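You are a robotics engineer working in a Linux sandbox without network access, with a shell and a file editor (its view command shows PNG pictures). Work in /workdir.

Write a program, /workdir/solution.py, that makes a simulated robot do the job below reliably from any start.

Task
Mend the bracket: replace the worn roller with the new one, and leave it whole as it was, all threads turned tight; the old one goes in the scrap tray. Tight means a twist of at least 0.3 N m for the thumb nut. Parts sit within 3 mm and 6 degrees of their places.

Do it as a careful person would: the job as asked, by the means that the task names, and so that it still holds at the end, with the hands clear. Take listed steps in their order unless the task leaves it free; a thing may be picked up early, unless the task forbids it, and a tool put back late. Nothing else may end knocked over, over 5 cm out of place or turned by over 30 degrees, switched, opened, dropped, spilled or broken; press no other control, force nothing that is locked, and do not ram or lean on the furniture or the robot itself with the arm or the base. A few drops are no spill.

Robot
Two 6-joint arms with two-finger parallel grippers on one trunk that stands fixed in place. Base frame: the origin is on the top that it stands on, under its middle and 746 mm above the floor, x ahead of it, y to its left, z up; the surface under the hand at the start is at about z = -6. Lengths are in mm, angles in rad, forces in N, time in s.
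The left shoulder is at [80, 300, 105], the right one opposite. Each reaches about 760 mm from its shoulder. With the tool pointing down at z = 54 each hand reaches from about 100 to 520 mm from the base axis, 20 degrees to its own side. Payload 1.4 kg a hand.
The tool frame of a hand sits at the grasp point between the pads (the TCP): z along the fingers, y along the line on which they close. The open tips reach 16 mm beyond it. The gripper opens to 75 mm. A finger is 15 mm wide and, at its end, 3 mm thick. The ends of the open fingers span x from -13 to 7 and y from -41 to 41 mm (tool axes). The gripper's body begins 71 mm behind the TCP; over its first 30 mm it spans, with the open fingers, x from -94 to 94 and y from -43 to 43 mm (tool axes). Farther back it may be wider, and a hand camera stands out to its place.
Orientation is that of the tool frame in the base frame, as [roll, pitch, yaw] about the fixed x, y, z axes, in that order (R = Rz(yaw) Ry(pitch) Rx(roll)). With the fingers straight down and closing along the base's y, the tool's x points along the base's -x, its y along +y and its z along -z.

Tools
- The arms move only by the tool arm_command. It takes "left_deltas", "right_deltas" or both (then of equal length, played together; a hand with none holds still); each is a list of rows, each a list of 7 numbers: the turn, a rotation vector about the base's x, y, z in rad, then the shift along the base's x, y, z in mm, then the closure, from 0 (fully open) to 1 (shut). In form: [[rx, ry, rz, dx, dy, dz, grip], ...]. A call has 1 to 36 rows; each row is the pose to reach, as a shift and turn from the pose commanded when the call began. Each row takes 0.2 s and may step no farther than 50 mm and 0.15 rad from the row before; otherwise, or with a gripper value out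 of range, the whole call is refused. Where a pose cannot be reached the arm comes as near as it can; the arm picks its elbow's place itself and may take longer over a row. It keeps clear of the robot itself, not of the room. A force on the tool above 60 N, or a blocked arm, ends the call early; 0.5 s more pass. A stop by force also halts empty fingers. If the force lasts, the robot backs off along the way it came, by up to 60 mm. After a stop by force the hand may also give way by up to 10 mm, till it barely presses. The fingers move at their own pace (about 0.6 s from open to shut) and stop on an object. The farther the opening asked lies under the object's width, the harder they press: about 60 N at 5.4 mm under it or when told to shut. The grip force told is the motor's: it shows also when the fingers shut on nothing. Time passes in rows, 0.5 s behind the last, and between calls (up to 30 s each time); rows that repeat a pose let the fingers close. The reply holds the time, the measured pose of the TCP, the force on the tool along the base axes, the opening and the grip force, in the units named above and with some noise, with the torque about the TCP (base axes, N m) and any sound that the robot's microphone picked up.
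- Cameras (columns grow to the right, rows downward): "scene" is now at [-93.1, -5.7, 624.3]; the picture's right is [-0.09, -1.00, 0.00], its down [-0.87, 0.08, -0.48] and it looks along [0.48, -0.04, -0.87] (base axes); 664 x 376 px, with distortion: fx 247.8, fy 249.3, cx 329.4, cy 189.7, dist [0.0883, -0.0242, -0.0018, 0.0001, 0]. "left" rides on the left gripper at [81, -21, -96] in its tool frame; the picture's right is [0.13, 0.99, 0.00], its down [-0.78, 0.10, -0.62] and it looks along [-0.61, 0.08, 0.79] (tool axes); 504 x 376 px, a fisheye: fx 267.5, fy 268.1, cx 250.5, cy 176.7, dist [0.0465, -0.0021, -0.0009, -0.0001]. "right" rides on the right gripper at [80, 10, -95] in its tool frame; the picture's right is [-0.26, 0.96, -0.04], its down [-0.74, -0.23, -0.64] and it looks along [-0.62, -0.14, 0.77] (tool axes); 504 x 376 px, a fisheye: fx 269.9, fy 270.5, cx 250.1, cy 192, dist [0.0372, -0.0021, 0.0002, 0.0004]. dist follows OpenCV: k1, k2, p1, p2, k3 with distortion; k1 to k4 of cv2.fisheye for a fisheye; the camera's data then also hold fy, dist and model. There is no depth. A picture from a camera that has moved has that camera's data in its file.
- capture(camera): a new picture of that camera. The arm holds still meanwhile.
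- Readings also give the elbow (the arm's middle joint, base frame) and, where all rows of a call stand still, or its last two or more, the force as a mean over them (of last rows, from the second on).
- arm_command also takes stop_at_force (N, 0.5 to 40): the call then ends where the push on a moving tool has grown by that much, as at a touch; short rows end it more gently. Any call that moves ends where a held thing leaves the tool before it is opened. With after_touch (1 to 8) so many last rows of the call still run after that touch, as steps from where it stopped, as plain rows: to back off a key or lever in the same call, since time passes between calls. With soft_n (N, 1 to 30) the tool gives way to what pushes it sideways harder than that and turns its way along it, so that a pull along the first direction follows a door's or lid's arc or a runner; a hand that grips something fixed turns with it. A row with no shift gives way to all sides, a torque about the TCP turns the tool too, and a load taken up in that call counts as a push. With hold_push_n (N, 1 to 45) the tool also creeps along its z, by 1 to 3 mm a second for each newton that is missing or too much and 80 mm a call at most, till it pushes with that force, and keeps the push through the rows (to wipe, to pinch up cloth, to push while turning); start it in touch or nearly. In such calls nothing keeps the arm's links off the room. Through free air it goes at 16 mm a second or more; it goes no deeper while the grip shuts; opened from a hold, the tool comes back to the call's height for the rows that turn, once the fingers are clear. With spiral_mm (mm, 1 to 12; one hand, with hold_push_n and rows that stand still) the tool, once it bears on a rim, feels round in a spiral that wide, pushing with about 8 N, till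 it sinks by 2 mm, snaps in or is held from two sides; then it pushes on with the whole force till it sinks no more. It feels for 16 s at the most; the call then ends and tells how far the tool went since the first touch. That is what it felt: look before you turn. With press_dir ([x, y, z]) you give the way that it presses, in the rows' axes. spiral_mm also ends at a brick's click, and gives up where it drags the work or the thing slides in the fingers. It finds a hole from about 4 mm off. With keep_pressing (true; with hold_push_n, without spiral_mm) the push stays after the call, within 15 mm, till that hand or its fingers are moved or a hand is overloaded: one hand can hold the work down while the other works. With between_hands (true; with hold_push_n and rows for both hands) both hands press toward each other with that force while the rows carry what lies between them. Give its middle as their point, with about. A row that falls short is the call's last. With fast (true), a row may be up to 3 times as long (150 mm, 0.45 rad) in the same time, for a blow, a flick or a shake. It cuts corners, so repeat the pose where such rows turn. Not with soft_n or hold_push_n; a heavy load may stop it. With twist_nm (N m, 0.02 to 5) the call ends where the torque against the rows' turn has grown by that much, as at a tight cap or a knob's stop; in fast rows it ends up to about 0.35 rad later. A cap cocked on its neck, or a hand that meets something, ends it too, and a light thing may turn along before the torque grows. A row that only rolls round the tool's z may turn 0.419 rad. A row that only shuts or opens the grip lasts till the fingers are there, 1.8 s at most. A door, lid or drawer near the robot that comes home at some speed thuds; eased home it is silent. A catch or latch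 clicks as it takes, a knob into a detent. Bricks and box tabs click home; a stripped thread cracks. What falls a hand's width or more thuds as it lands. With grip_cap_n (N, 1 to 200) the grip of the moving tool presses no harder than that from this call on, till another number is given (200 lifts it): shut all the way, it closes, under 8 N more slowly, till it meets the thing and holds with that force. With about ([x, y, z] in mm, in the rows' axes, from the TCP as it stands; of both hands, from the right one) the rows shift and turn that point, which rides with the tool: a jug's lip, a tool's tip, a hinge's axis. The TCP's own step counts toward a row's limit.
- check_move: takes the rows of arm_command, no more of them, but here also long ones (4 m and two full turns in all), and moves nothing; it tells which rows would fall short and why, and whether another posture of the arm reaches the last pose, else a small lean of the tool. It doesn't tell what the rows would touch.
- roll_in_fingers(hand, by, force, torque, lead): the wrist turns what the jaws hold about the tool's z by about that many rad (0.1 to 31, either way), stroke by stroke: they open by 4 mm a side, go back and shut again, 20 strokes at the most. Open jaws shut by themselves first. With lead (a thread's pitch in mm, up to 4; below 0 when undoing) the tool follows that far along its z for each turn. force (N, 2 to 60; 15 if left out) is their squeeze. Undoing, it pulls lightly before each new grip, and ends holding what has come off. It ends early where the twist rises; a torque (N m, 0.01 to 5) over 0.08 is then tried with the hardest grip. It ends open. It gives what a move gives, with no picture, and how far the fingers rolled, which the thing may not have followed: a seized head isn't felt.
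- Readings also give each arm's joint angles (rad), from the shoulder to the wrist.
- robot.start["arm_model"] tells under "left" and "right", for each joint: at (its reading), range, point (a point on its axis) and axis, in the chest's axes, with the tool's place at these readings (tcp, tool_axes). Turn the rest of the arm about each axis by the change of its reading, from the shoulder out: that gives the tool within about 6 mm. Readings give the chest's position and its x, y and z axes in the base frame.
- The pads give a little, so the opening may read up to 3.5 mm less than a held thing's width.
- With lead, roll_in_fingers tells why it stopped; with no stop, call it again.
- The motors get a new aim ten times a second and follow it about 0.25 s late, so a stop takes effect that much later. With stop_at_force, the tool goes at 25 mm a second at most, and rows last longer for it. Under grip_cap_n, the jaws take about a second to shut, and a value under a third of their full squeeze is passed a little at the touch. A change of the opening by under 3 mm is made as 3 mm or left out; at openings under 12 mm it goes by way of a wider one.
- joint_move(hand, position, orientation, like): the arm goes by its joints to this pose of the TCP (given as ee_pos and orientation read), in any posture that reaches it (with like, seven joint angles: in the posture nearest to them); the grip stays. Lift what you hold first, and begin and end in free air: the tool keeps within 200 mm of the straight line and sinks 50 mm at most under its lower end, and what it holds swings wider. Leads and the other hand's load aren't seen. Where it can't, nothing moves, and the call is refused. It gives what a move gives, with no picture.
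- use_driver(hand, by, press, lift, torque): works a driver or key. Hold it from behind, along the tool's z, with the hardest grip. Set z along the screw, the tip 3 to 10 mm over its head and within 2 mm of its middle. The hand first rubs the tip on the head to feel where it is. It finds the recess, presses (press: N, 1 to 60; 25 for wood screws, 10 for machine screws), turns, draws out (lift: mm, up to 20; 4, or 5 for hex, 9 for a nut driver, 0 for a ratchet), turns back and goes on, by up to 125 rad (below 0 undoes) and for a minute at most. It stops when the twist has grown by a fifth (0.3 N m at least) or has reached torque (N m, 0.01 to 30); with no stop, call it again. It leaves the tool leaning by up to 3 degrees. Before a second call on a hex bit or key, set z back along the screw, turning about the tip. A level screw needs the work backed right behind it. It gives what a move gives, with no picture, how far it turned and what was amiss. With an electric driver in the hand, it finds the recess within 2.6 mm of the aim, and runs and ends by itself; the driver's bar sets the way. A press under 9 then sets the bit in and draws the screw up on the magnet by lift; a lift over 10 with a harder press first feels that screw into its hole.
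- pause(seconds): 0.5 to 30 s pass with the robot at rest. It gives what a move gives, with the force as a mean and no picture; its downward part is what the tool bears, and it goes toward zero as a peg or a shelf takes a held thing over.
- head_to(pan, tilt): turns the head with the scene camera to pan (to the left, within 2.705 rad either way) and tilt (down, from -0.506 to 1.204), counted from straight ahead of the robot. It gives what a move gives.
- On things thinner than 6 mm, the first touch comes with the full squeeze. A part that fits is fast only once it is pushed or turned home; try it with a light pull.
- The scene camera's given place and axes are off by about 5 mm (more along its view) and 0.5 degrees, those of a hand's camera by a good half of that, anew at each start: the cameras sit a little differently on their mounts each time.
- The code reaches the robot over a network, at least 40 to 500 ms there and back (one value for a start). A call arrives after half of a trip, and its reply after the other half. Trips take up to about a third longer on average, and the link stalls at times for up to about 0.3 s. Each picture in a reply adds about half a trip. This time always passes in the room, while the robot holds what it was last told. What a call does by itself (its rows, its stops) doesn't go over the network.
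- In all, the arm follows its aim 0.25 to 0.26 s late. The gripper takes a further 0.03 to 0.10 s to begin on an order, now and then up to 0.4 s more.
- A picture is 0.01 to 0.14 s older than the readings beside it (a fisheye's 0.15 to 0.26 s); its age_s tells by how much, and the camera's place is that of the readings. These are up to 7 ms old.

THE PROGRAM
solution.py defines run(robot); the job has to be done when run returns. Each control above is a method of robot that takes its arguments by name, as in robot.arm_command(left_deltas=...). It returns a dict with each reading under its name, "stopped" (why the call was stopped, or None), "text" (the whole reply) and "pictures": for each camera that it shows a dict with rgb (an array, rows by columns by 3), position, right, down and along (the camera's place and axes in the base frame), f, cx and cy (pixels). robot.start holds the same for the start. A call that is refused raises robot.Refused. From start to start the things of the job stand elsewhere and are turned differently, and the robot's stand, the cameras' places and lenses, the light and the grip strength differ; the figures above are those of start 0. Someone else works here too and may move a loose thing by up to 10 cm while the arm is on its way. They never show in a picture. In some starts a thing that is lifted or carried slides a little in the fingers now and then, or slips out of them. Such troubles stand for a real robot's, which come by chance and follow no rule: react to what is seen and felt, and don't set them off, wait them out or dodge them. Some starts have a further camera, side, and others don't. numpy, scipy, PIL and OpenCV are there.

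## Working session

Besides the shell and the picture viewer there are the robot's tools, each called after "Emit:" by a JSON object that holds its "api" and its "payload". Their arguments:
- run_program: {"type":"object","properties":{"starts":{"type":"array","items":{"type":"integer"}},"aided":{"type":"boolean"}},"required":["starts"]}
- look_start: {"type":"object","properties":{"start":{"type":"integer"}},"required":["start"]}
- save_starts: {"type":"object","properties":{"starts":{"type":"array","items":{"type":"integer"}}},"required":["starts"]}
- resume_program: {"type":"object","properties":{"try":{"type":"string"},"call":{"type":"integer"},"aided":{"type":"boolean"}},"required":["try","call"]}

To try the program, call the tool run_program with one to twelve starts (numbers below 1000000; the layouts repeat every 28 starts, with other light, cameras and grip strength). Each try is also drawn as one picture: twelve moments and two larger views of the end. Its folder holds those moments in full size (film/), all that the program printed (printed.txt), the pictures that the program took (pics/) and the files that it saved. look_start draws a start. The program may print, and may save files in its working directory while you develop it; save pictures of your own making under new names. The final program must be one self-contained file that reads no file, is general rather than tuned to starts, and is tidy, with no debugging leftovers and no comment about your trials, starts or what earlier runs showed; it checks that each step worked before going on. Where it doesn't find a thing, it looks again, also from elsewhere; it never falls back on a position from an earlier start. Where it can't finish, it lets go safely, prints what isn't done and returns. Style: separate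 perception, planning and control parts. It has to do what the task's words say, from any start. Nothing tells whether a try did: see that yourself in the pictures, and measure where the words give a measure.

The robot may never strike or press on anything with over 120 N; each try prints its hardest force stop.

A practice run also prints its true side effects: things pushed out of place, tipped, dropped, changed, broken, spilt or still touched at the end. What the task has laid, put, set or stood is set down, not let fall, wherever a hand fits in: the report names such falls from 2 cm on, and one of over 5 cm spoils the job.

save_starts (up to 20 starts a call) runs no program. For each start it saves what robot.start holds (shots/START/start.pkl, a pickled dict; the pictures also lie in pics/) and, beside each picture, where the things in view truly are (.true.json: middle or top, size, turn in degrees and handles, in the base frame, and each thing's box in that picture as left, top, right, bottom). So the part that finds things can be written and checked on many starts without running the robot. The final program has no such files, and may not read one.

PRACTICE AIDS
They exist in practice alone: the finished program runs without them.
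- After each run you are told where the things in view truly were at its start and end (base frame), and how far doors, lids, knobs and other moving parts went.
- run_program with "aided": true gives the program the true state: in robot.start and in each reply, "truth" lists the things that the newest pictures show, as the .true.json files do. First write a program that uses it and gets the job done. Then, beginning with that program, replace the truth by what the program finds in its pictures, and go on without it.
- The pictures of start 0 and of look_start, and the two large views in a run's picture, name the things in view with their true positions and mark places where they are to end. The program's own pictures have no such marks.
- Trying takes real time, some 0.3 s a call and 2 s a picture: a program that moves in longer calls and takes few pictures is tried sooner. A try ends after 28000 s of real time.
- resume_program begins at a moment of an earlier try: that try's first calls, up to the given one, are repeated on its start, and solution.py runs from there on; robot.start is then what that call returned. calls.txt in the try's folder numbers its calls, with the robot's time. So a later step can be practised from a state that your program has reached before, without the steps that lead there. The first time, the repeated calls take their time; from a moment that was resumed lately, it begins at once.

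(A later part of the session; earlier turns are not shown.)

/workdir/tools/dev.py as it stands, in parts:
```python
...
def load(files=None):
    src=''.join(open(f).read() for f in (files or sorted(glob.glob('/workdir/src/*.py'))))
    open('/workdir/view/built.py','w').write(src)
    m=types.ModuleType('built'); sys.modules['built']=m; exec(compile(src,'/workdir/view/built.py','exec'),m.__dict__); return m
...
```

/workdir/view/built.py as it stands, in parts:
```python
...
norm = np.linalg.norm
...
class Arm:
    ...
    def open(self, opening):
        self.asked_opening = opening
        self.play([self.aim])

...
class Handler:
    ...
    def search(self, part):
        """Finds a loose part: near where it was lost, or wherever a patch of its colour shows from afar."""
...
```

View /workdir/view/s290.png

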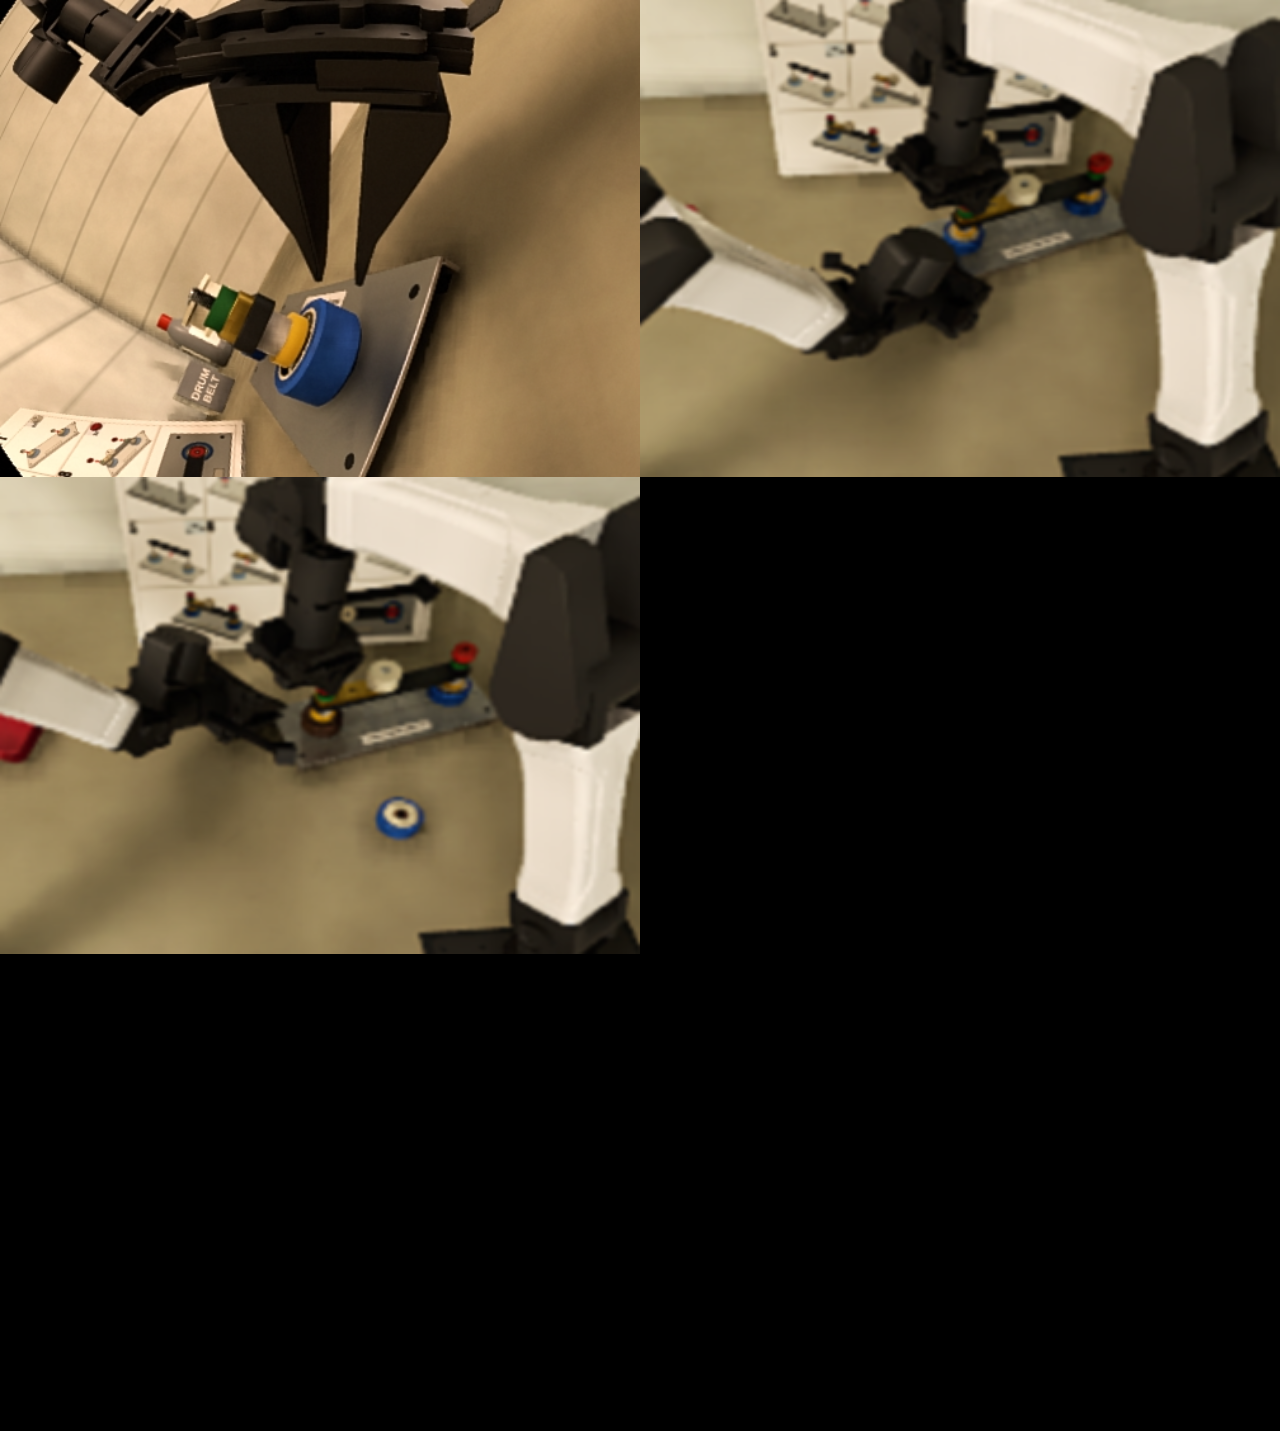

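```bash
cd /workdir && python - <<'E'
import cv2,numpy as np,json
P='runs/050_start290/pics/'
ns=['1080_right','1087_right','1133_right','1152_left']
ims=[cv2.resize(cv2.rotate(cv2.imread(P+n+'.png'),cv2.ROTATE_180),(640,477)) for n in ns]
cv2.imwrite('view/s290.png',np.vstack([np.hstack(ims[i:i+2]) for i in (0,2)]))
for n in ns: 
    j=json.load(open(P+n+'.json')); print(n,{k:j[k] for k in j if k in('position','along','right')})
E
sed -n '/def turn_nut/,/^# ====/p' src/n_job.py
```

```text
1080_right {'position': [443.4, -213.8, 201.7], 'right': [-0.9629, -0.2556, 0.0871], 'along': [-0.2452, 0.6923, -0.6786]}
1087_right {'position': [357.0, -190.2, 201.9], 'right': [-0.7409, 0.6655, 0.0907], 'along': [0.4436, 0.5863, -0.6778]}
1133_right {'position': [442.2, -204.7, 197.7], 'right': [-0.9595, -0.2665, 0.0906], 'along': [-0.261, 0.7217, -0.6412]}
1152_left {'position': [327.1, 91.7, 188.0], 'right': [0.5243, -0.2298, 0.8199], 'along': [-0.0563, -0.9702, -0.2359]}
    def turn_nut(self, nut, angle, step=0.13, lift=0.0, **options):
        """Turns the worker's hand about a nut's post, following the thread if it holds the nut."""
        arm, axis = self.worker, self.scene.seat(nut)[:3, 3]
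        climb = THREAD_PITCH * self.scene.size / (2 * np.pi) if arm.load else 0.0
        turns = np.linspace(0, angle, int(abs(angle) / step) + 2)[1:]
        tools = [raised(turned(arm.goal, UP * turn, axis), climb * turn) for turn in turns]
        return arm.follow(tools + [raised(tools[-1], lift)], **options)

    def regrip_nut(self, nut, rise, heading, lean, squeeze):
        """Lets a nut go, turns the hand back to a heading and grips it anew."""
        arm, scene = self.worker, self.scene
        self.release(nut, rise=rise)
        facing = bearing(scene.seat(nut)[:3, 3] - arm.foot)
        self.turn_nut(nut, wrap(heading - facing) - wrap(heading_of(arm.goal) - facing), 0.28, fast=True)
        scene.look_at_bracket(arm)  # little of it shows from here, but the helper keeps it in its place
        arm.move(scene.pose(nut) @ self.planner.grasp_of(NUT, heading - yaw_of(scene.pose(nut)), lean))
        self.grip(arm, nut, squeeze)

    def comes_off(self, nut, angle, step):
        """Undoes a held nut by an angle, and tells whether it then follows a light pull."""
        height = self.height_of(nut)
        self.turn_nut(nut, angle, step, lift=7.5)
        if self.height_of(nut) > height + 3.3:
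            return True
        self.worker.move(raised(self.worker.goal, -7.5))
        return False

    def unscrew(self, nut):
        """Undoes a nut stroke by stroke. One that has fallen back on its post may only need freeing."""
        arm, scene, rise = self.worker, self.scene, nut.rise
        with self.plate_held(nut) as (lean, sweep):
            start = bearing(scene.seat(nut)[:3, 3] - arm.foot) - sweep
            self.reach_down_to(nut, self.planner.grasp_of(NUT, start - yaw_of(scene.seat(nut)), lean))
            self.grip(arm, nut, FIRM_SQUEEZE)
            for stroke in range(int(MOST_TURNS * np.pi / sweep)):
                is_loose = rise and not stroke and self.comes_off(nut, 0.15, 0.06)
                if is_loose or self.comes_off(nut, 2 * sweep, 0.13 if stroke else 0.06):
                    return self.draw_off(nut)
                rise = min(rise + THREAD_PITCH * scene.size * sweep / np.pi, THREAD_LENGTH)
                self.regrip_nut(nut, rise, start, lean, NUT.squeeze)
            raise Trouble("a thumb nut doesn't come off")

    def screw_on(self, nut, lean, sweep):
        """Runs a held nut down its thread, slowly near the end, and tightens it."""
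        arm, scene = self.worker, self.scene
        facing = bearing(scene.seat(nut)[:3, 3] - arm.foot)
        climb = THREAD_PITCH * scene.size / (2 * np.pi)
        rise, drag = min(self.height_of(nut) - SEATS[NUT], THREAD_LENGTH) * scene.size, [0.05]
        for _ in range(int(MOST_TURNS * np.pi / sweep)):
            angle = -sweep - wrap(heading_of(arm.goal) - facing)
            rise = max(rise + climb * angle, UNSEATED)
            if self.turn_nut(nut, angle, 0.13 if rise > 1.2 else 0.07, twist_nm=0.2):
                self.bear_down()
                self.regrip_nut(nut, rise, facing + 0.6, lean, FIRM_SQUEEZE)
                if self.tighten(nut, np.median(drag)):
                    return self.release(nut, rise=UNSEATED)
            drag.append(arm.twist)
            self.regrip_nut(nut, rise, facing + sweep, lean, NUT.squeeze if rise > UNSEATED else FIRM_SQUEEZE)
        raise Trouble("a thumb nut doesn't get tight")

    def tighten(self, nut, drag):
        """Twists a held nut till it resists with the wanted torque beyond the wrist's own drag."""
        arm, felt = self.worker, [0.0, 0.0]
        for _ in range(40):
            self.turn_nut(nut, -0.03)
            felt.append(arm.twist - drag)
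            if np.mean(felt[-3:]) > NUT_TORQUE:
                return True
        return False


# ======================================================================================
```

View /workdir/view/s290.png

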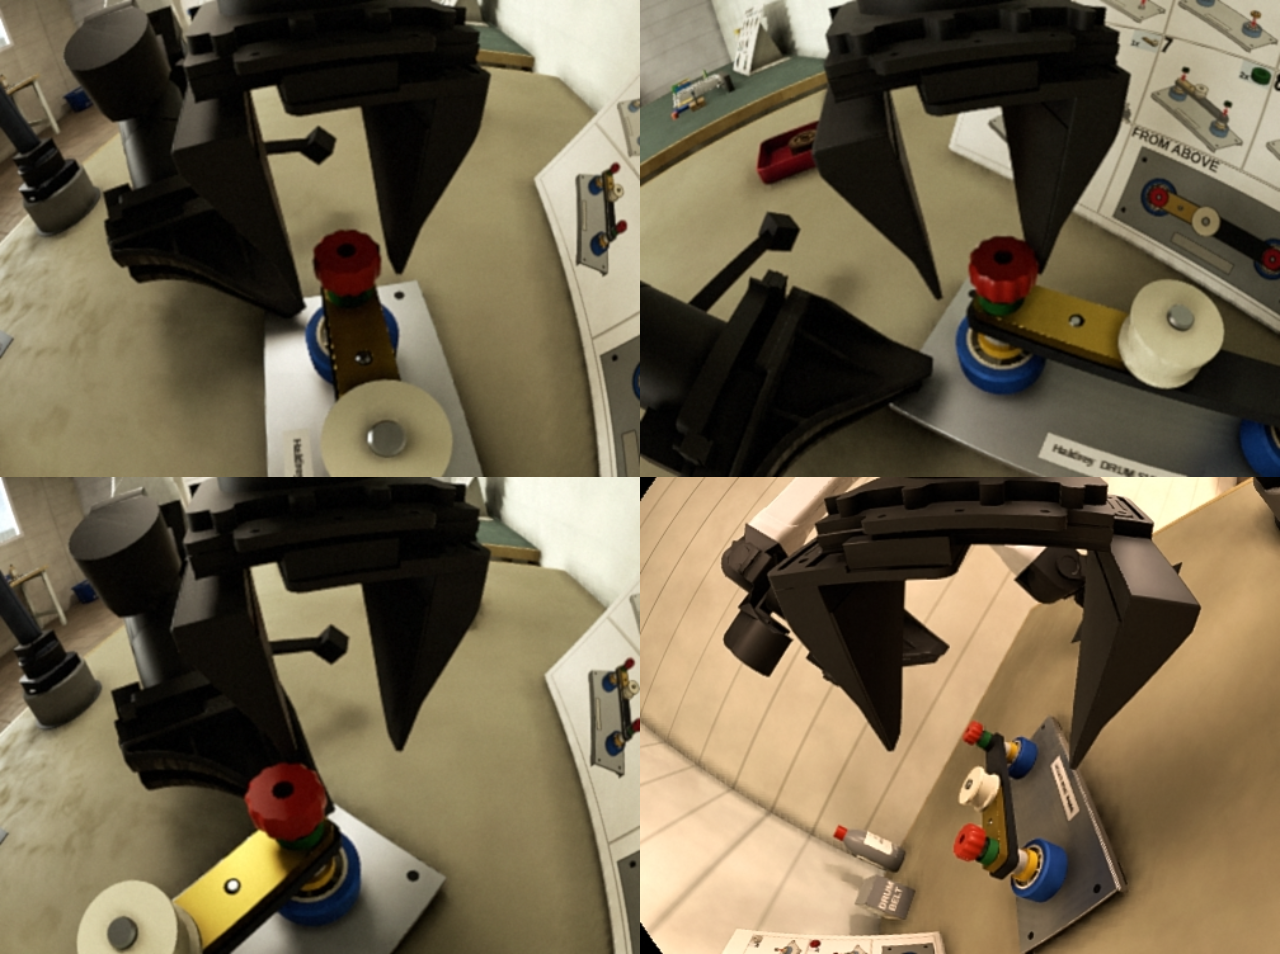

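```bash
cd /workdir && python - <<'E'
import re,glob,numpy as np
out=[]
V=lambda k,l:np.array(re.search(k+r' \[(.*?)\]',l)[1].replace(',',' ').split(),float)
for f in sorted(glob.glob('/workdir/runs/0[234][0-9]_*/trace.txt')):
    cur=[];bd=[];yaw=None;pend=None
    for l in open(f):
        if l.startswith('== step'):
            y=V('bracket',l)[2]
            if pend: out.append(pend+[round(y-yaw,1)]); pend=None
            yaw=y; bd=[]
        if 'bear_down<' in l: bd.append(l)
        if 'play [turn_nut<tighten' in l: cur.append(l)
        elif cur and 'play' in l:
          try:
            T=[float(re.search(r'Tz (\S+)',x)[1]) for x in cur]
            p=V('tips',cur[0]); h=V('tips',bd[-1])
            pend=[round(np.linalg.norm((p-h)[:2])),len(cur),f.split('/')[-2],p[0].round(),V('tips',bd[0]).round().tolist(),h.round().tolist(),V('F',bd[-1]).round().tolist(),'drift',(V('tips',cur[-1])-p).round(1).tolist(),V('F',cur[-1]).round().tolist()]
          except Exception as e: pass
          cur=[]
out.sort(key=lambda o:o[0])
for o in out:
    if o[0]<100 or abs(o[-1])>1: print(*o)
E
```

```text
49 8 020_start32 -96.0 [-133.0, 40.0, 15.0] [-129.0, 37.0, 15.0] [-3.0, 7.0, 22.0] drift [1.3, 0.4, -0.1] [2.0, -1.0, 0.0] -0.1
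49 22 021_start36 -96.0 [-140.0, -30.0, 16.0] [-136.0, -29.0, 14.0] [-5.0, 6.0, 21.0] drift [1.6, 0.7, -0.6] [0.0, -2.0, 1.0] 0.0
49 16 027_start207 -94.0 [-139.0, -32.0, 16.0] [-136.0, -26.0, 17.0] [-6.0, 5.0, 22.0] drift [1.7, -1.0, -0.2] [-2.0, -3.0, 1.0] -2.1
50 23 027_start201 -95.0 [-134.0, 38.0, 17.0] [-133.0, 34.0, 12.0] [-3.0, 1.0, 20.0] drift [1.4, 1.0, -0.4] [2.0, 1.0, 1.0] -0.0
50 21 027_start206 -96.0 [-135.0, -37.0, 18.0] [-134.0, -32.0, 17.0] [-3.0, 5.0, 20.0] drift [2.3, -0.9, -0.3] [1.0, -1.0, 1.0] 0.3
51 15 022_start163 94.0 [136.0, 36.0, 16.0] [133.0, 33.0, 12.0] [-1.0, -2.0, 19.0] drift [0.1, 0.2, 0.0] [-2.0, 0.0, 0.0] -0.3
51 19 041_start235 -95.0 [-136.0, -33.0, 18.0] [-139.0, -27.0, 15.0] [-5.0, 5.0, 22.0] drift [0.7, 0.2, -0.3] [0.0, -2.0, 1.0] 0.2
52 17 022_start115 -95.0 [-135.0, 36.0, 16.0] [-137.0, 30.0, 14.0] [-2.0, 6.0, 22.0] drift [0.7, -0.1, -0.4] [1.0, 0.0, 2.0] -0.0
53 16 020_start34 -94.0 [-131.0, 40.0, 17.0] [-129.0, 37.0, 15.0] [-2.0, 7.0, 24.0] drift [0.2, 0.2, -0.3] [2.0, 1.0, 4.0] 0.0
54 17 027_start210 -95.0 [-136.0, -40.0, 18.0] [-134.0, -37.0, 16.0] [-2.0, 4.0, 18.0] drift [0.9, 0.1, 0.1] [3.0, 0.0, 1.0] 0.2
55 35 022_start113 -95.0 [-137.0, -42.0, 14.0] [-132.0, -41.0, 13.0] [-5.0, 6.0, 24.0] drift [2.2, 3.0, -0.2] [1.0, -1.0, -2.0] -0.4
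55 18 022_start130 -95.0 [-135.0, -43.0, 15.0] [-129.0, -43.0, 15.0] [1.0, 1.0, 17.0] drift [0.5, -0.6, 0.1] [1.0, -1.0, -0.0] -0.1
56 17 020_start98 -96.0 [-134.0, -40.0, 20.0] [-135.0, -38.0, 15.0] [-3.0, 4.0, 20.0] drift [0.7, 0.5, -0.1] [2.0, -1.0, 2.0] -0.0
56 16 022_start112 -96.0 [-134.0, -46.0, 16.0] [-130.0, -45.0, 14.0] [-5.0, 6.0, 23.0] drift [0.3, 0.3, -0.5] [0.0, -2.0, 2.0] -0.0
56 24 022_start133 -95.0 [-143.0, -28.0, 17.0] [-143.0, -26.0, 19.0] [-3.0, 3.0, 18.0] drift [3.2, -3.5, -0.2] [-2.0, -0.0, 2.0] -13.3
56 19 022_start47 -94.0 [-132.0, -44.0, 12.0] [-129.0, -45.0, 12.0] [-6.0, 5.0, 22.0] drift [1.8, -0.7, -0.2] [3.0, -1.0, 0.0] 0.1
56 18 022_start53 -94.0 [-134.0, -41.0, 16.0] [-132.0, -41.0, 14.0] [-4.0, 5.0, 22.0] drift [0.9, -0.1, 0.0] [2.0, -0.0, 3.0] -0.3
56 15 041_start238 -94.0 [-137.0, -40.0, 18.0] [-134.0, -38.0, 15.0] [-7.0, 8.0, 24.0] drift [1.0, -0.1, 0.0] [-2.0, -4.0, 1.0] -0.1
57 21 022_start45 -94.0 [-131.0, 48.0, 15.0] [-130.0, 44.0, 14.0] [-2.0, 4.0, 20.0] drift [-1.8, -3.2, -0.2] [1.0, 0.0, 5.0] -3.1
57 16 022_start54 -96.0 [-132.0, -44.0, 15.0] [-130.0, -46.0, 11.0] [-5.0, 4.0, 22.0] drift [0.9, 0.8, 0.4] [0.0, -2.0, 2.0] 0.1
58 17 022_start52 -95.0 [-132.0, -43.0, 16.0] [-130.0, -44.0, 12.0] [-2.0, 1.0, 18.0] drift [0.3, 0.2, 0.1] [1.0, -1.0, 0.0] 0.3
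58 17 041_start234 -94.0 [-140.0, 39.0, 15.0] [-138.0, 38.0, 17.0] [-4.0, 5.0, 20.0] drift [-0.1, -0.1, -0.1] [0.0, -0.0, 0.0] 0.4
59 19 049_start275 95.0 [136.0, -42.0, 16.0] [131.0, -47.0, 13.0] [-2.0, -3.0, 21.0] drift [-0.3, -1.5, -0.1] [-2.0, 1.0, -0.0] -0.2
62 22 020_start33 -96.0 [-138.0, -45.0, 12.0] [-133.0, -49.0, 11.0] [-3.0, 3.0, 21.0] drift [2.8, 0.5, -0.3] [2.0, -2.0, 2.0] 0.2
62 21 027_start204 -94.0 [-40.0, -32.0, 20.0] [-41.0, -32.0, 20.0] [-2.0, 0.0, 18.0] drift [1.3, -0.2, -0.1] [-1.0, -2.0, -0.0] 0.2
63 16 029_start218 -95.0 [-42.0, 35.0, 20.0] [-42.0, 34.0, 19.0] [-0.0, 2.0, 19.0] drift [0.6, 0.0, -0.3] [-1.0, 0.0, -0.0] 0.0
63 19 049_start274 -94.0 [-42.0, 38.0, 19.0] [-42.0, 34.0, 20.0] [-2.0, 3.0, 19.0] drift [0.3, -1.7, -0.1] [1.0, 2.0, 2.0] 0.2
65 17 041_start244 -95.0 [-40.0, -31.0, 16.0] [-38.0, -32.0, 16.0] [-0.0, -1.0, 18.0] drift [0.8, 0.2, -0.3] [1.0, -0.0, 1.0] 0.7
67 16 027_start203 -95.0 [-42.0, -49.0, 16.0] [-45.0, -45.0, 15.0] [-3.0, 5.0, 20.0] drift [0.6, 0.9, 0.1] [2.0, -2.0, 1.0] 0.2
67 17 041_start241 -95.0 [-41.0, 41.0, 22.0] [-41.0, 40.0, 22.0] [-1.0, 4.0, 20.0] drift [0.6, -0.2, 0.0] [1.0, -0.0, 1.0] 0.2
69 14 027_start200 -93.0 [-42.0, 45.0, 20.0] [-40.0, 44.0, 20.0] [-1.0, 2.0, 19.0] drift [0.1, 0.3, -0.2] [2.0, -1.0, 3.0] -0.4
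69 14 043_start246 -94.0 [-42.0, 45.0, 19.0] [-42.0, 45.0, 20.0] [-1.0, 3.0, 19.0] drift [-0.1, 0.3, -0.1] [2.0, 1.0, 2.0] -0.0
70 17 027_start202 -95.0 [-41.0, 45.0, 21.0] [-41.0, 45.0, 21.0] [-1.0, 4.0, 20.0] drift [0.4, -0.3, -0.1] [-2.0, -1.0, 0.0] -0.2
71 10 027_start208 -95.0 [-42.0, -48.0, 19.0] [-42.0, -48.0, 18.0] [-1.0, 4.0, 19.0] drift [0.6, 0.4, -0.2] [1.0, -1.0, -0.0] 0.1
71 16 027_start209 -95.0 [-39.0, -42.0, 15.0] [-38.0, -42.0, 14.0] [-2.0, 2.0, 20.0] drift [-0.2, 0.5, -0.5] [-0.0, -1.0, -0.0] 0.5
71 29 043_start256 -95.0 [-41.0, 46.0, 20.0] [-40.0, 44.0, 20.0] [-1.0, 3.0, 19.0] drift [1.0, 2.9, -0.3] [1.0, 1.0, 1.0] -0.1
72 14 027_start205 -95.0 [-39.0, -47.0, 20.0] [-39.0, -45.0, 20.0] [-2.0, 2.0, 18.0] drift [-0.6, -0.7, -0.1] [0.0, -1.0, 1.0] 0.0
72 16 028_start222 -94.0 [-42.0, -47.0, 16.0] [-40.0, -48.0, 16.0] [-3.0, 1.0, 18.0] drift [1.0, 0.2, 0.1] [1.0, -2.0, 0.0] -0.1
73 10 041_start236 -94.0 [-41.0, -48.0, 20.0] [-40.0, -50.0, 20.0] [-0.0, 1.0, 18.0] drift [0.8, 0.1, -0.1] [1.0, -1.0, 1.0] -0.2
74 17 028_start220 -94.0 [-39.0, -48.0, 17.0] [-38.0, -48.0, 16.0] [-3.0, 2.0, 19.0] drift [0.7, 0.2, -0.2] [-0.0, -1.0, -0.0] 0.0
74 23 041_start242 -95.0 [-42.0, -48.0, 17.0] [-42.0, -50.0, 17.0] [-2.0, 1.0, 18.0] drift [0.2, -1.7, -0.3] [-1.0, -1.0, 1.0] -0.1
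74 16 041_start243 -95.0 [-40.0, -48.0, 19.0] [-39.0, -49.0, 18.0] [-3.0, 2.0, 19.0] drift [1.1, 0.6, -0.3] [1.0, -0.0, -0.0] 0.1
74 18 043_start249 -94.0 [-40.0, -49.0, 20.0] [-40.0, -50.0, 20.0] [-2.0, 2.0, 19.0] drift [-0.1, 0.1, 0.1] [2.0, 0.0, 3.0] 0.1
75 17 049_start276 -95.0 [-40.0, -48.0, 18.0] [-38.0, -47.0, 17.0] [-2.0, 2.0, 19.0] drift [0.7, 0.3, -0.1] [2.0, -1.0, 0.0] -0.0
76 17 043_start257 -95.0 [-43.0, -51.0, 17.0] [-42.0, -54.0, 17.0] [-2.0, 1.0, 17.0] drift [0.4, 0.0, -0.1] [2.0, -0.0, 1.0] 0.1
76 25 049_start280 -95.0 [-40.0, -50.0, 19.0] [-40.0, -52.0, 19.0] [-1.0, 2.0, 19.0] drift [-1.3, 2.7, -0.4] [1.0, -0.0, -0.0] 0.1
79 18 043_start251 -96.0 [-40.0, -50.0, 19.0] [-36.0, -52.0, 19.0] [-2.0, 1.0, 17.0] drift [2.2, 1.0, -0.5] [3.0, -0.0, 1.0] 0.2
229 15 027_start207 96.0 [-127.0, 49.0, 20.0] [-126.0, 55.0, 20.0] [-1.0, -1.0, 17.0] drift [0.2, -3.8, -0.5] [-2.0, -1.0, 1.0] -1.2
234 15 049_start275 -95.0 [134.0, 40.0, 16.0] [135.0, 40.0, 16.0] [1.0, 0.0, 16.0] drift [0.8, 0.0, -0.1] [0.0, -1.0, 0.0] 1.2
238 16 023_start72 94.0 [-140.0, -38.0, 15.0] [-141.0, -36.0, 15.0] [-3.0, -0.0, 25.0] drift [0.6, -1.7, -0.1] [2.0, 1.0, 4.0] -2.9
238 25 041_start240 95.0 [-142.0, -35.0, 18.0] [-140.0, -34.0, 17.0] [-1.0, 1.0, 16.0] drift [-1.9, -0.8, -0.2] [0.0, 1.0, 1.0] -2.1
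239 15 022_start133 95.0 [-144.0, 9.0, 17.0] [-144.0, 10.0, 17.0] [1.0, 0.0, 16.0] drift [0.4, -2.6, -0.2] [-0.0, 1.0, -1.0] -1.1
239 16 023_start72 -95.0 [145.0, -32.0, 10.0] [141.0, -33.0, 9.0] [-0.0, 0.0, 25.0] drift [0.2, 1.3, -0.3] [1.0, -1.0, -0.0] 1.5
243 17 027_start211 -95.0 [146.0, -29.0, 21.0] [146.0, -28.0, 21.0] [-0.0, 2.0, 8.0] drift [-0.2, 0.8, -0.1] [1.0, -1.0, -0.0] 1.1
```

```bash
cd /workdir && awk '/== step 17 /,/== step 18 /' runs/022_start133/trace.txt | tail -42 | cut -c1-170; awk '/== step 17 /,/== step 18 /' runs/022_start133/trace.txt | grep "turn_nut<screw_on" | grep -o "Tz \S*" | tr '\n' ' '; echo; awk '/== step 17 /,/== step 18 /' runs/022_start45/trace.txt | grep "turn_nut<\(screw_on\|tighten\)" | grep -o "Tz \S*" | tr '\n' ' '; cat src/e_calib.py | sed -n 55,155p
```

```text
 958 play [turn_nut<screw_on<install] r tips [-95.5   1.7 108.2] err [-0.  0. -0. -0.  0.  0.] F [0.0, -0.2, 0.4] Tz -0.01 g 16.7 o 27.9 part [-95.    0.9  95.5]
 959 play [bear_down<screw_on<install] l tips [-143.4  -26.    19.2] err [ 0.2  1.2  0.2  2.2 -5.6 71.9] F [-3.3, 3.3, 18.1] Tz 0.05 g 0.0 o 13.2
 960 play [open<let_go<release] r tips [-95.3   2.1 107.8] err [-0.1 -0.3  0.4 -1.9  2.   1.1] F [-0.2, 0.7, 0.0] Tz -0.02 g 0.2 o 40.9
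 961 play [turn_nut<regrip_nut<screw_on] r tips [-96.6   0.6 107.4] err [ 0.4 -0.5  0.7  3.1  3.5  2.7] F [1.5, -0.1, 0.9] Tz -0.01 g 0.0 o 40.9
 962 match [_m<look_at_bracket<look_at_bracket] n=229 q=0.78 [-0.1  0.1  0.1 -0.1  0.   0.2]
 963 play [move<regrip_nut<screw_on] r tips [-94.5  -0.7 107.3] err [ 0.2  0.7 -1.3  2.  -4.7  4.3] F [0.3, 0.6, 1.1] Tz 0.0 g 0.0 o 40.9
 964 play [shut<grip<regrip_nut] r tips [-94.5   0.8 107.4] err [ 0.3 -0.7 -1.4  5.5 -3.7  2.4] F [-0.1, -1.1, 0.0] Tz 0.06 g 53.2 o 26.9
 965 play [turn_nut<tighten<screw_on] r tips [-94.6   0.6 107.5] err [  0.2  -0.5  -1.4   1.5  -2.7 -23.3] F [0.2, -1.3, 0.6] Tz 0.18 g 53.2 o 26.7 part [-95.2   0.6  96.
 966 play [turn_nut<tighten<screw_on] r tips [-94.3   1.1 107.4] err [  0.5  -1.   -1.4   1.   -1.7 -32.4] F [0.3, -0.8, 0.0] Tz 0.22 g 53.1 o 26.7 part [-94.8   1.1  95.
 967 play [turn_nut<tighten<screw_on] r tips [-94.3   1.3 107.4] err [  0.5  -1.2  -1.4  -0.1  -0.6 -34.6] F [-0.7, -0.3, 0.6] Tz 0.23 g 52.8 o 26.7 part [-94.8   1.3  95
 968 play [turn_nut<tighten<screw_on] r tips [-94.    1.5 107.3] err [  0.7  -1.4  -1.3   0.1   1.4 -40.7] F [-0.7, 0.3, -1.0] Tz 0.26 g 52.7 o 26.7 part [-94.5   1.6  95
 969 play [turn_nut<tighten<screw_on] r tips [-94.    1.3 107.3] err [  0.7  -1.3  -1.3   1.9   2.4 -39. ] F [0.6, 0.0, 0.8] Tz 0.29 g 52.8 o 26.7 part [-94.5   1.4  95.8
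 970 play [turn_nut<tighten<screw_on] r tips [-94.    1.4 107.1] err [  0.7  -1.4  -1.2   2.7   1.4 -42.2] F [-0.4, -0.1, -0.2] Tz 0.28 g 53.1 o 26.7 part [-94.5   1.5  9
 971 play [turn_nut<tighten<screw_on] r tips [-94.    1.3 107.4] err [  0.6  -1.3  -1.4   3.1   3.3 -47.3] F [0.7, 0.1, 0.2] Tz 0.32 g 52.6 o 26.7 part [-94.5   1.5  95.9
 972 play [turn_nut<tighten<screw_on] r tips [-93.9   1.3 107.2] err [  0.7  -1.4  -1.3   2.6   1.2 -51.4] F [0.6, -0.1, 0.5] Tz 0.33 g 53.5 o 26.7 part [-94.4   1.5  95.
 973 play [turn_nut<tighten<screw_on] r tips [-94.    1.4 107.4] err [  0.5  -1.5  -1.5   3.5   1.1 -53.6] F [3.1, -0.6, 2.7] Tz 0.38 g 53.1 o 26.7 part [-94.5   1.6  96.
 974 play [turn_nut<tighten<screw_on] r tips [-93.9   1.5 107.3] err [  0.5  -1.6  -1.4   3.4  -2.1 -55.7] F [1.5, 1.2, 0.7] Tz 0.42 g 53.2 o 26.7 part [-94.5   1.8  95.9
 975 play [turn_nut<tighten<screw_on] r tips [-93.8   1.5 107.1] err [  0.6  -1.6  -1.2   0.5  -0.2 -61.9] F [-0.6, -1.8, 0.4] Tz 0.45 g 53.2 o 26.7 part [-94.3   1.7  95
 976 play [turn_nut<tighten<screw_on] r tips [-93.9   1.4 107.2] err [  0.5  -1.5  -1.3   1.3  -1.5 -65. ] F [-0.2, -1.5, 0.6] Tz 0.45 g 52.5 o 26.7 part [-94.4   1.6  95
 977 play [turn_nut<tighten<screw_on] r tips [-93.5   1.6 107.2] err [  0.7  -1.8  -1.3   1.8  -0.8 -64.3] F [0.6, -1.4, 0.1] Tz 0.43 g 52.8 o 26.7 part [-94.    1.9  95.
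 978 play [turn_nut<tighten<screw_on] r tips [-93.2   1.5 107.1] err [  1.1  -1.8  -1.3  -0.8   2.  -63.6] F [-0.8, -1.1, 0.2] Tz 0.42 g 53.0 o 26.7 part [-93.6   1.7  95
 979 play [turn_nut<tighten<screw_on] r tips [-93.    1.3 107.1] err [  1.2  -1.8  -1.3  -2.    4.6 -66.8] F [-0.7, -1.4, 0.1] Tz 0.43 g 53.1 o 26.7 part [-93.4   1.5  95
 980 play [turn_nut<tighten<screw_on] r tips [-92.5   0.7 107.5] err [  1.7  -1.4  -1.8  -1.1   1.2 -64.1] F [1.0, 1.7, 2.0] Tz 0.47 g 52.9 o 26.7 part [-93.    0.9  96.1
 981 play [turn_nut<tighten<screw_on] r tips [-92.4   0.2 107.6] err [  2.   -1.1  -2.   -1.5   4.7 -63.4] F [0.5, -0.3, 0.2] Tz 0.46 g 53.4 o 26.7 part [-92.8   0.4  96.
 982 play [turn_nut<tighten<screw_on] r tips [-91.8  -0.2 107.3] err [  2.6  -1.   -1.8  -1.8   7.2 -61.7] F [1.3, 1.3, 0.9] Tz 0.39 g 53.3 o 26.7 part [-92.2  -0.   95.9
 983 play [turn_nut<tighten<screw_on] r tips [-91.6  -0.3 107.3] err [  2.7  -1.2  -1.8  -5.1   6.9 -74.7] F [0.5, -0.5, 0.0] Tz 0.55 g 52.7 o 26.7 part [-92.   -0.   95.
 984 play [turn_nut<tighten<screw_on] r tips [-91.5  -1.6 107.3] err [  3.3  -0.2  -1.9  -1.5  10.1 -59.2] F [-1.4, -0.9, -0.6] Tz 0.46 g 53.1 o 26.7 part [-91.9  -1.3  9
 985 play [turn_nut<tighten<screw_on] r tips [-91.6  -2.  107.3] err [  3.4   0.1  -1.9  -3.   10.5 -63.4] F [-0.5, 0.1, 2.9] Tz 0.41 g 53.0 o 26.7 part [-91.9  -1.7  95.
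 986 play [turn_nut<tighten<screw_on] r tips [-91.5  -2.2 107.3] err [  3.7   0.1  -2.   -3.3  10.  -71.5] F [0.5, 0.5, 0.5] Tz 0.55 g 53.2 o 26.7 part [-91.8  -2.   95.9
 987 play [turn_nut<tighten<screw_on] r tips [-91.4  -2.7 107.1] err [  4.    0.3  -1.8  -4.   12.4 -71.7] F [0.6, -0.4, 0.7] Tz 0.51 g 53.3 o 26.7 part [-91.7  -2.4  95.
 988 play [turn_nut<tighten<screw_on] r tips [-91.4  -2.9 107.3] err [  4.1   0.4  -2.   -4.8  12.7 -71.9] F [-1.6, -0.4, 1.7] Tz 0.51 g 53.1 o 26.7 part [-91.7  -2.7  95
 989 play [open<let_go<release] r tips [-93.3  -1.2 107.2] err [  1.8   0.   -1.5  -5.6   4.7 -13.9] F [0.2, 0.9, -0.6] Tz 0.01 g 0.1 o 40.7
 990 play [travel<go_to_rest<plate_held] r tips [199.9 -35.1 188.9] err [ -1.8   0.5   1.5  -4.  -76.7  -1.2] F [0.3, 0.5, -0.1] Tz -0.02 g 0.0 o 74.8
 991 play [ease_off<plate_held<__exit__] l tips [-144.5  -19.7   26. ] err [ -2.6  -7.2   0.2  17.2 -20.1   7.4] F [2.4, -1.8, 0.8] Tz 0.0 g 0.1 o 14.1
 992 play [move<travel<go_to_rest] l tips [-145.8  -30.1  125.1] err [ -0.5  12.1   4.1 -41.4  -5.4   7.2] F [-0.3, 0.2, -0.4] Tz 0.0 g 0.0 o 14.1
 993 play [travel<go_to_rest<plate_held] l tips [-346.1 -371.8  183.3] err [   1.8    6.8    6.7  -40.1 -244.6    9.7] F [0.0, 0.2, 1.0] Tz 0.01 g 0.1 o 75.0
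 994 play [settle<travel<go_to_rest] l tips [-342.  -369.3  188.4] err [   1.8    2.3    1.9   -5.9 -338.1    5.9] F [0.8, -0.4, 1.2] Tz 0.01 g 0.0 o 75.0
 995 play [travel<hover<look_at_post] r tips [-95.4   1.5 137.5] err [-1.  -1.1  0.2 -3.6 -3.9  1.2] F [-0.6, -0.4, -0.3] Tz -0.01 g 0.1 o 74.8
 996 match [_m<look_at_bracket<look_at_bracket] n=252 q=0.31 [ 1.7 -3.4 -0.1 -0.1 -0.1  0.6]
 996 match [_m<look_at_bracket<look_at_bracket] n=229 q=0.83 [ -0.1 -24.9   0.2  -0.1   0.1 -13.3]
 996 match [_m<match_on_post<height_over_seat] n=50 q=0.98 [-0.5 -0.5 -1.1  0.1 -0.1 -0. ]
== step 18 take the hands clear call 996 t 1517.8 size 0.9454 bracket [ 357.61 -142.86 -134.66]
Tz 0.03 Tz 0.01 Tz 0.02 Tz 0.0 Tz 0.0 Tz 0.02 Tz 0.01 Tz 0.04 Tz -0.05 Tz 0.01 Tz 0.04 Tz 0.05 Tz -0.01 
Tz 0.05 Tz 0.06 Tz 0.01 Tz -0.02 Tz 0.03 Tz 0.02 Tz 0.0 Tz 0.02 Tz 0.03 Tz 0.01 Tz 0.03 Tz -0.02 Tz -0.03 Tz 0.02 Tz 0.17 Tz 0.17 Tz 0.24 Tz 0.24 Tz 0.31 Tz 0.31 Tz 0.31 Tz 0.36 Tz 0.36 Tz 0.44 Tz 0.41 Tz 0.42 Tz 0.47 Tz 0.49 Tz 0.43 Tz 0.48 Tz 0.57 Tz 0.6 
    def loads(self, angles):
        """The torque of the arm's own weight on each joint, roughly, in N m."""
        tool, pivots, axes = self.forward(angles)
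        centres = np.array([pivots[0], (pivots[1] + pivots[2]) / 2, (pivots[2] + pivots[3]) / 2,
                            pivots[3], pivots[4], pivots[5] + 40 * tool[:3, 2]])
        weights = np.triu(np.tile([0, 12.0, 9.0, 5.0, 4.0, 8.0], (6, 1))) / 1000
        levers = weights @ centres - weights.sum(1)[:, None] * pivots
        return levers[:, 0] * axes[:, 1] - levers[:, 1] * axes[:, 0]


class Calibration:
    """A Kalman filter over each arm's errors, the size of the things and the bracket's place.

    An arm errs by its joints' zeros, their sag under load, the seat of its base, the seat of its
    camera, and the play in its joints, which is new after each move.
    """

    ARM_DOUBT = dict(zero=[0.01, 0.015, 0.015, 0.04, 0.04, 0.04], sag=[1e-5, 0.001, 0.002, 0.003, 0.003, 1e-5],
                     base=[7, 7, 6, 0.015, 0.015, 0.015], mount=[0.15] * 3 + [0.001] * 3,
                     play=[0.002, 0.0008, 0.001, 0.001, 0.0012, 0.002])
    USUAL_SAG = [0, 0.0006, 0.0015, 0.011, 0.005, 0]

    def __init__(self, start):
        self.chains = {side: Chain(start, side) for side in ("left", "right")}
        self.mounts = {}
        doubts = {(side, name): sigmas for side in self.chains for name, sigmas in self.ARM_DOUBT.items()}
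        doubts.update(size=[0.04], bracket=[8, 8, 0.04])
        ends = np.cumsum([len(sigmas) for sigmas in doubts.values()])
        self.slots = {key: np.arange(end - len(doubts[key]), end) for key, end in zip(doubts, ends)}
        self.state = np.zeros(ends[-1])
        self.doubt = spread(*np.concatenate(list(doubts.values())))
        self.state[self.slots["size"]] = 0.96
        for side in self.chains:
            self.state[self.slots[side, "sag"]] = self.USUAL_SAG
            self.state[self.slots[side, "base"][2]] = TABLE_UNDER_BASE

    @property
    def size(self):
        return self.state[self.slots["size"][0]]

    @property
    def bracket(self):
        return flat_pose(*self.state[self.slots["bracket"]])

    def reset(self, key, values, sigmas):
        slot = self.slots[key]
        self.state[slot] = values
        self.doubt[slot] = self.doubt[:, slot] = 0
        self.doubt[slot, slot] = np.square(sigmas)

    def place_bracket(self, pose):
        self.reset("bracket", [*pose[:2, 3], yaw_of(pose)], [8, 8, 0.04])

    def loosen(self, key, sigmas):
        self.doubt[self.slots[key], self.slots[key]] += np.square(sigmas)

    def arm_moved(self, side):
        self.reset((side, "play"), 0, self.ARM_DOUBT["play"])

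    def _errors(self, side, angles, state):
        zero, sag, play = (state[self.slots[side, name]] for name in ("zero", "sag", "play"))
        return zero + play + sag * self.chains[side].loads(angles)

    def tool(self, side, angles, state=None):
        """The tool's true pose at these joint readings."""
        state = self.state if state is None else state
        bent = angles + self._errors(side, angles, state)
        return nudge(state[self.slots[side, "base"]]) @ self.chains[side].forward(bent)[0]

    def camera(self, side, angles, state=None):
        state = self.state if state is None else state
        return self.tool(side, angles, state) @ nudge(state[self.slots[side, "mount"]]) @ self.mounts[side]

    def angles_for(self, side, tool, near=None):
        """The joint readings at which the tool truly has this pose; None if it is too far."""
        bent = self.chains[side].inverse(inv(nudge(self.state[self.slots[side, "base"]])) @ tool, near)
        if bent is None:
            return None
        angles = bent - self._errors(side, bent, self.state)
        return bent - self._errors(side, angles, self.state)

    def sensitivity(self, side, angles):
        """How the bracket seems to move in the hand's camera with the state."""
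        def seen(state):
            pose = inv(self.camera(side, angles, state)) @ flat_pose(*state[self.slots["bracket"]])
            pose[:3, 3] *= self.size / state[self.slots["size"][0]]
            return pose
        back = inv(seen(self.state))
        change = jacobian(lambda state: back @ seen(state), self.state)
        return change[[0, 1, 2, 2, 0, 1], [3, 3, 3, 1, 2, 0]]

    def learn(self, sensitivity, match):
        """Takes in a match of the bracket."""
        shared = self.doubt @ sensitivity.T
        gain = shared @ inv(np.eye(6) + match.information @ sensitivity @ shared)
        self.state = self.state + gain @ match.pull
        self.doubt = self.doubt - gain @ match.information @ shared.T
        self.doubt = (self.doubt + self.doubt.T) / 2
```

```bash
cd /workdir; cmp solution.py /tmp/solution_050.py && echo same; wc -l solution.py; grep -n "def tighten" -A40 solution.py; grep -n "def screw_on" -A70 solution.py
```

```text
same
2484 solution.py
2290:    def tighten(self, nut, drag):
2291-        """Twists a held nut till it resists with the wanted torque beyond the wrist's own drag."""
2292-        arm, felt = self.worker, [0.0, 0.0]
2293-        for _ in range(40):
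2294-            self.turn_nut(nut, -0.03)
2295-            felt.append(arm.twist - drag)
2296-            if np.mean(felt[-3:]) > NUT_TORQUE:
2297-                return True
2298-        return False
2299-
2300-
2301-# ======================================================================================
2302-# Control: the job
2303-# ======================================================================================
2304-
2305-ATTEMPTS = 8
2306-
2307-
2308-class Job(Handler):
2309-    """The steps of the repair. Each can be begun again from whatever state a mishap has left."""
2310-
2311-    def __init__(self, robot):
2312-        super().__init__(robot)
2313-        self.post, self.strays = None, collections.Counter()
2314-
2315-    def get_bearings(self):
2316-        scene = self.scene
2317-        start_photos = list(scene.fixed_photos(scene.robot.start["pictures"]))
2318-        if not any(map(scene.find_bracket, itertools.chain(start_photos, self.look_around()))):
2319-            raise Trouble("the bracket can't be found")
2320-        self.worker, self.helper = self.planner.worker_and_helper()
2321-        self.make_way(self.worker)
2322-        photos = []
2323-        for tool in self.planner.bracket_views(self.worker):
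2324-            self.worker.travel(tool, FULL_OPENING)
2325-            photos += filter(None, [scene.look_at_bracket(self.worker, (0.01, 15, 50))])
2326-        if len(photos) < 3:
2327-            raise Trouble("the hand camera doesn't show the bracket")
2328-        self.post = scene.name_rollers(photos)
2329-        photos = list(map(scene.chart_table, photos + start_photos))
2330-        photos += itertools.islice(self.look_around(), 3 + 2 * len(scene.fixed_cameras))
2272:    def screw_on(self, nut, lean, sweep):
2273-        """Runs a held nut down its thread, slowly near the end, and tightens it."""
2274-        arm, scene = self.worker, self.scene
2275-        facing = bearing(scene.seat(nut)[:3, 3] - arm.foot)
2276-        climb = THREAD_PITCH * scene.size / (2 * np.pi)
2277-        rise, drag = min(self.height_of(nut) - SEATS[NUT], THREAD_LENGTH) * scene.size, [0.05]
2278-        for _ in range(int(MOST_TURNS * np.pi / sweep)):
2279-            angle = -sweep - wrap(heading_of(arm.goal) - facing)
2280-            rise = max(rise + climb * angle, UNSEATED)
2281-            if self.turn_nut(nut, angle, 0.13 if rise > 1.2 else 0.07, twist_nm=0.2):
2282-                self.bear_down()
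2283-                self.regrip_nut(nut, rise, facing + 0.6, lean, FIRM_SQUEEZE)
2284-                if self.tighten(nut, np.median(drag)):
2285-                    return self.release(nut, rise=UNSEATED)
2286-            drag.append(arm.twist)
2287-            self.regrip_nut(nut, rise, facing + sweep, lean, NUT.squeeze if rise > UNSEATED else FIRM_SQUEEZE)
2288-        raise Trouble("a thumb nut doesn't get tight")
2289-
2290-    def tighten(self, nut, drag):
2291-        """Twists a held nut till it resists with the wanted torque beyond the wrist's own drag."""
2292-        arm, felt = self.worker, [0.0, 0.0]
2293-        for _ in range(40):
2294-            self.turn_nut(nut, -0.03)
2295-            felt.append(arm.twist - drag)
2296-            if np.mean(felt[-3:]) > NUT_TORQUE:
2297-                return True
2298-        return False
2299-
2300-
2301-# ======================================================================================
2302-# Control: the job
2303-# ======================================================================================
2304-
2305-ATTEMPTS = 8
2306-
2307-
2308-class Job(Handler):
2309-    """The steps of the repair. Each can be begun again from whatever state a mishap has left."""
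2310-
2311-    def __init__(self, robot):
2312-        super().__init__(robot)
2313-        self.post, self.strays = None, collections.Counter()
2314-
2315-    def get_bearings(self):
2316-        scene = self.scene
2317-        start_photos = list(scene.fixed_photos(scene.robot.start["pictures"]))
2318-        if not any(map(scene.find_bracket, itertools.chain(start_photos, self.look_around()))):
2319-            raise Trouble("the bracket can't be found")
2320-        self.worker, self.helper = self.planner.worker_and_helper()
2321-        self.make_way(self.worker)
2322-        photos = []
2323-        for tool in self.planner.bracket_views(self.worker):
2324-            self.worker.travel(tool, FULL_OPENING)
2325-            photos += filter(None, [scene.look_at_bracket(self.worker, (0.01, 15, 50))])
2326-        if len(photos) < 3:
2327-            raise Trouble("the hand camera doesn't show the bracket")
2328-        self.post = scene.name_rollers(photos)
2329-        photos = list(map(scene.chart_table, photos + start_photos))
2330-        photos += itertools.islice(self.look_around(), 3 + 2 * len(scene.fixed_cameras))
2331-        scene.tray = next((tray for tray in map(find_tray, photos[::-1]) if tray is not None), None)
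2332-        roller = scene.parts[ROLLER, self.post]
2333-        if not any(scene.spot(roller, photo) for photo in photos[::-1]):
2334-            self.search(roller)
2335-        for arm in self.arms:
2336-            arm.swing_radius = self.planner.swing_radius(arm)
2337-
2338-    def track_down(self, part):
2339-        """Frees the hands of other things and finds a part that has got lost; it may be on its post."""
2340-        for arm in self.arms:
2341-            if arm.load not in (None, part):
2342-                self.lay_aside(arm.load)
```

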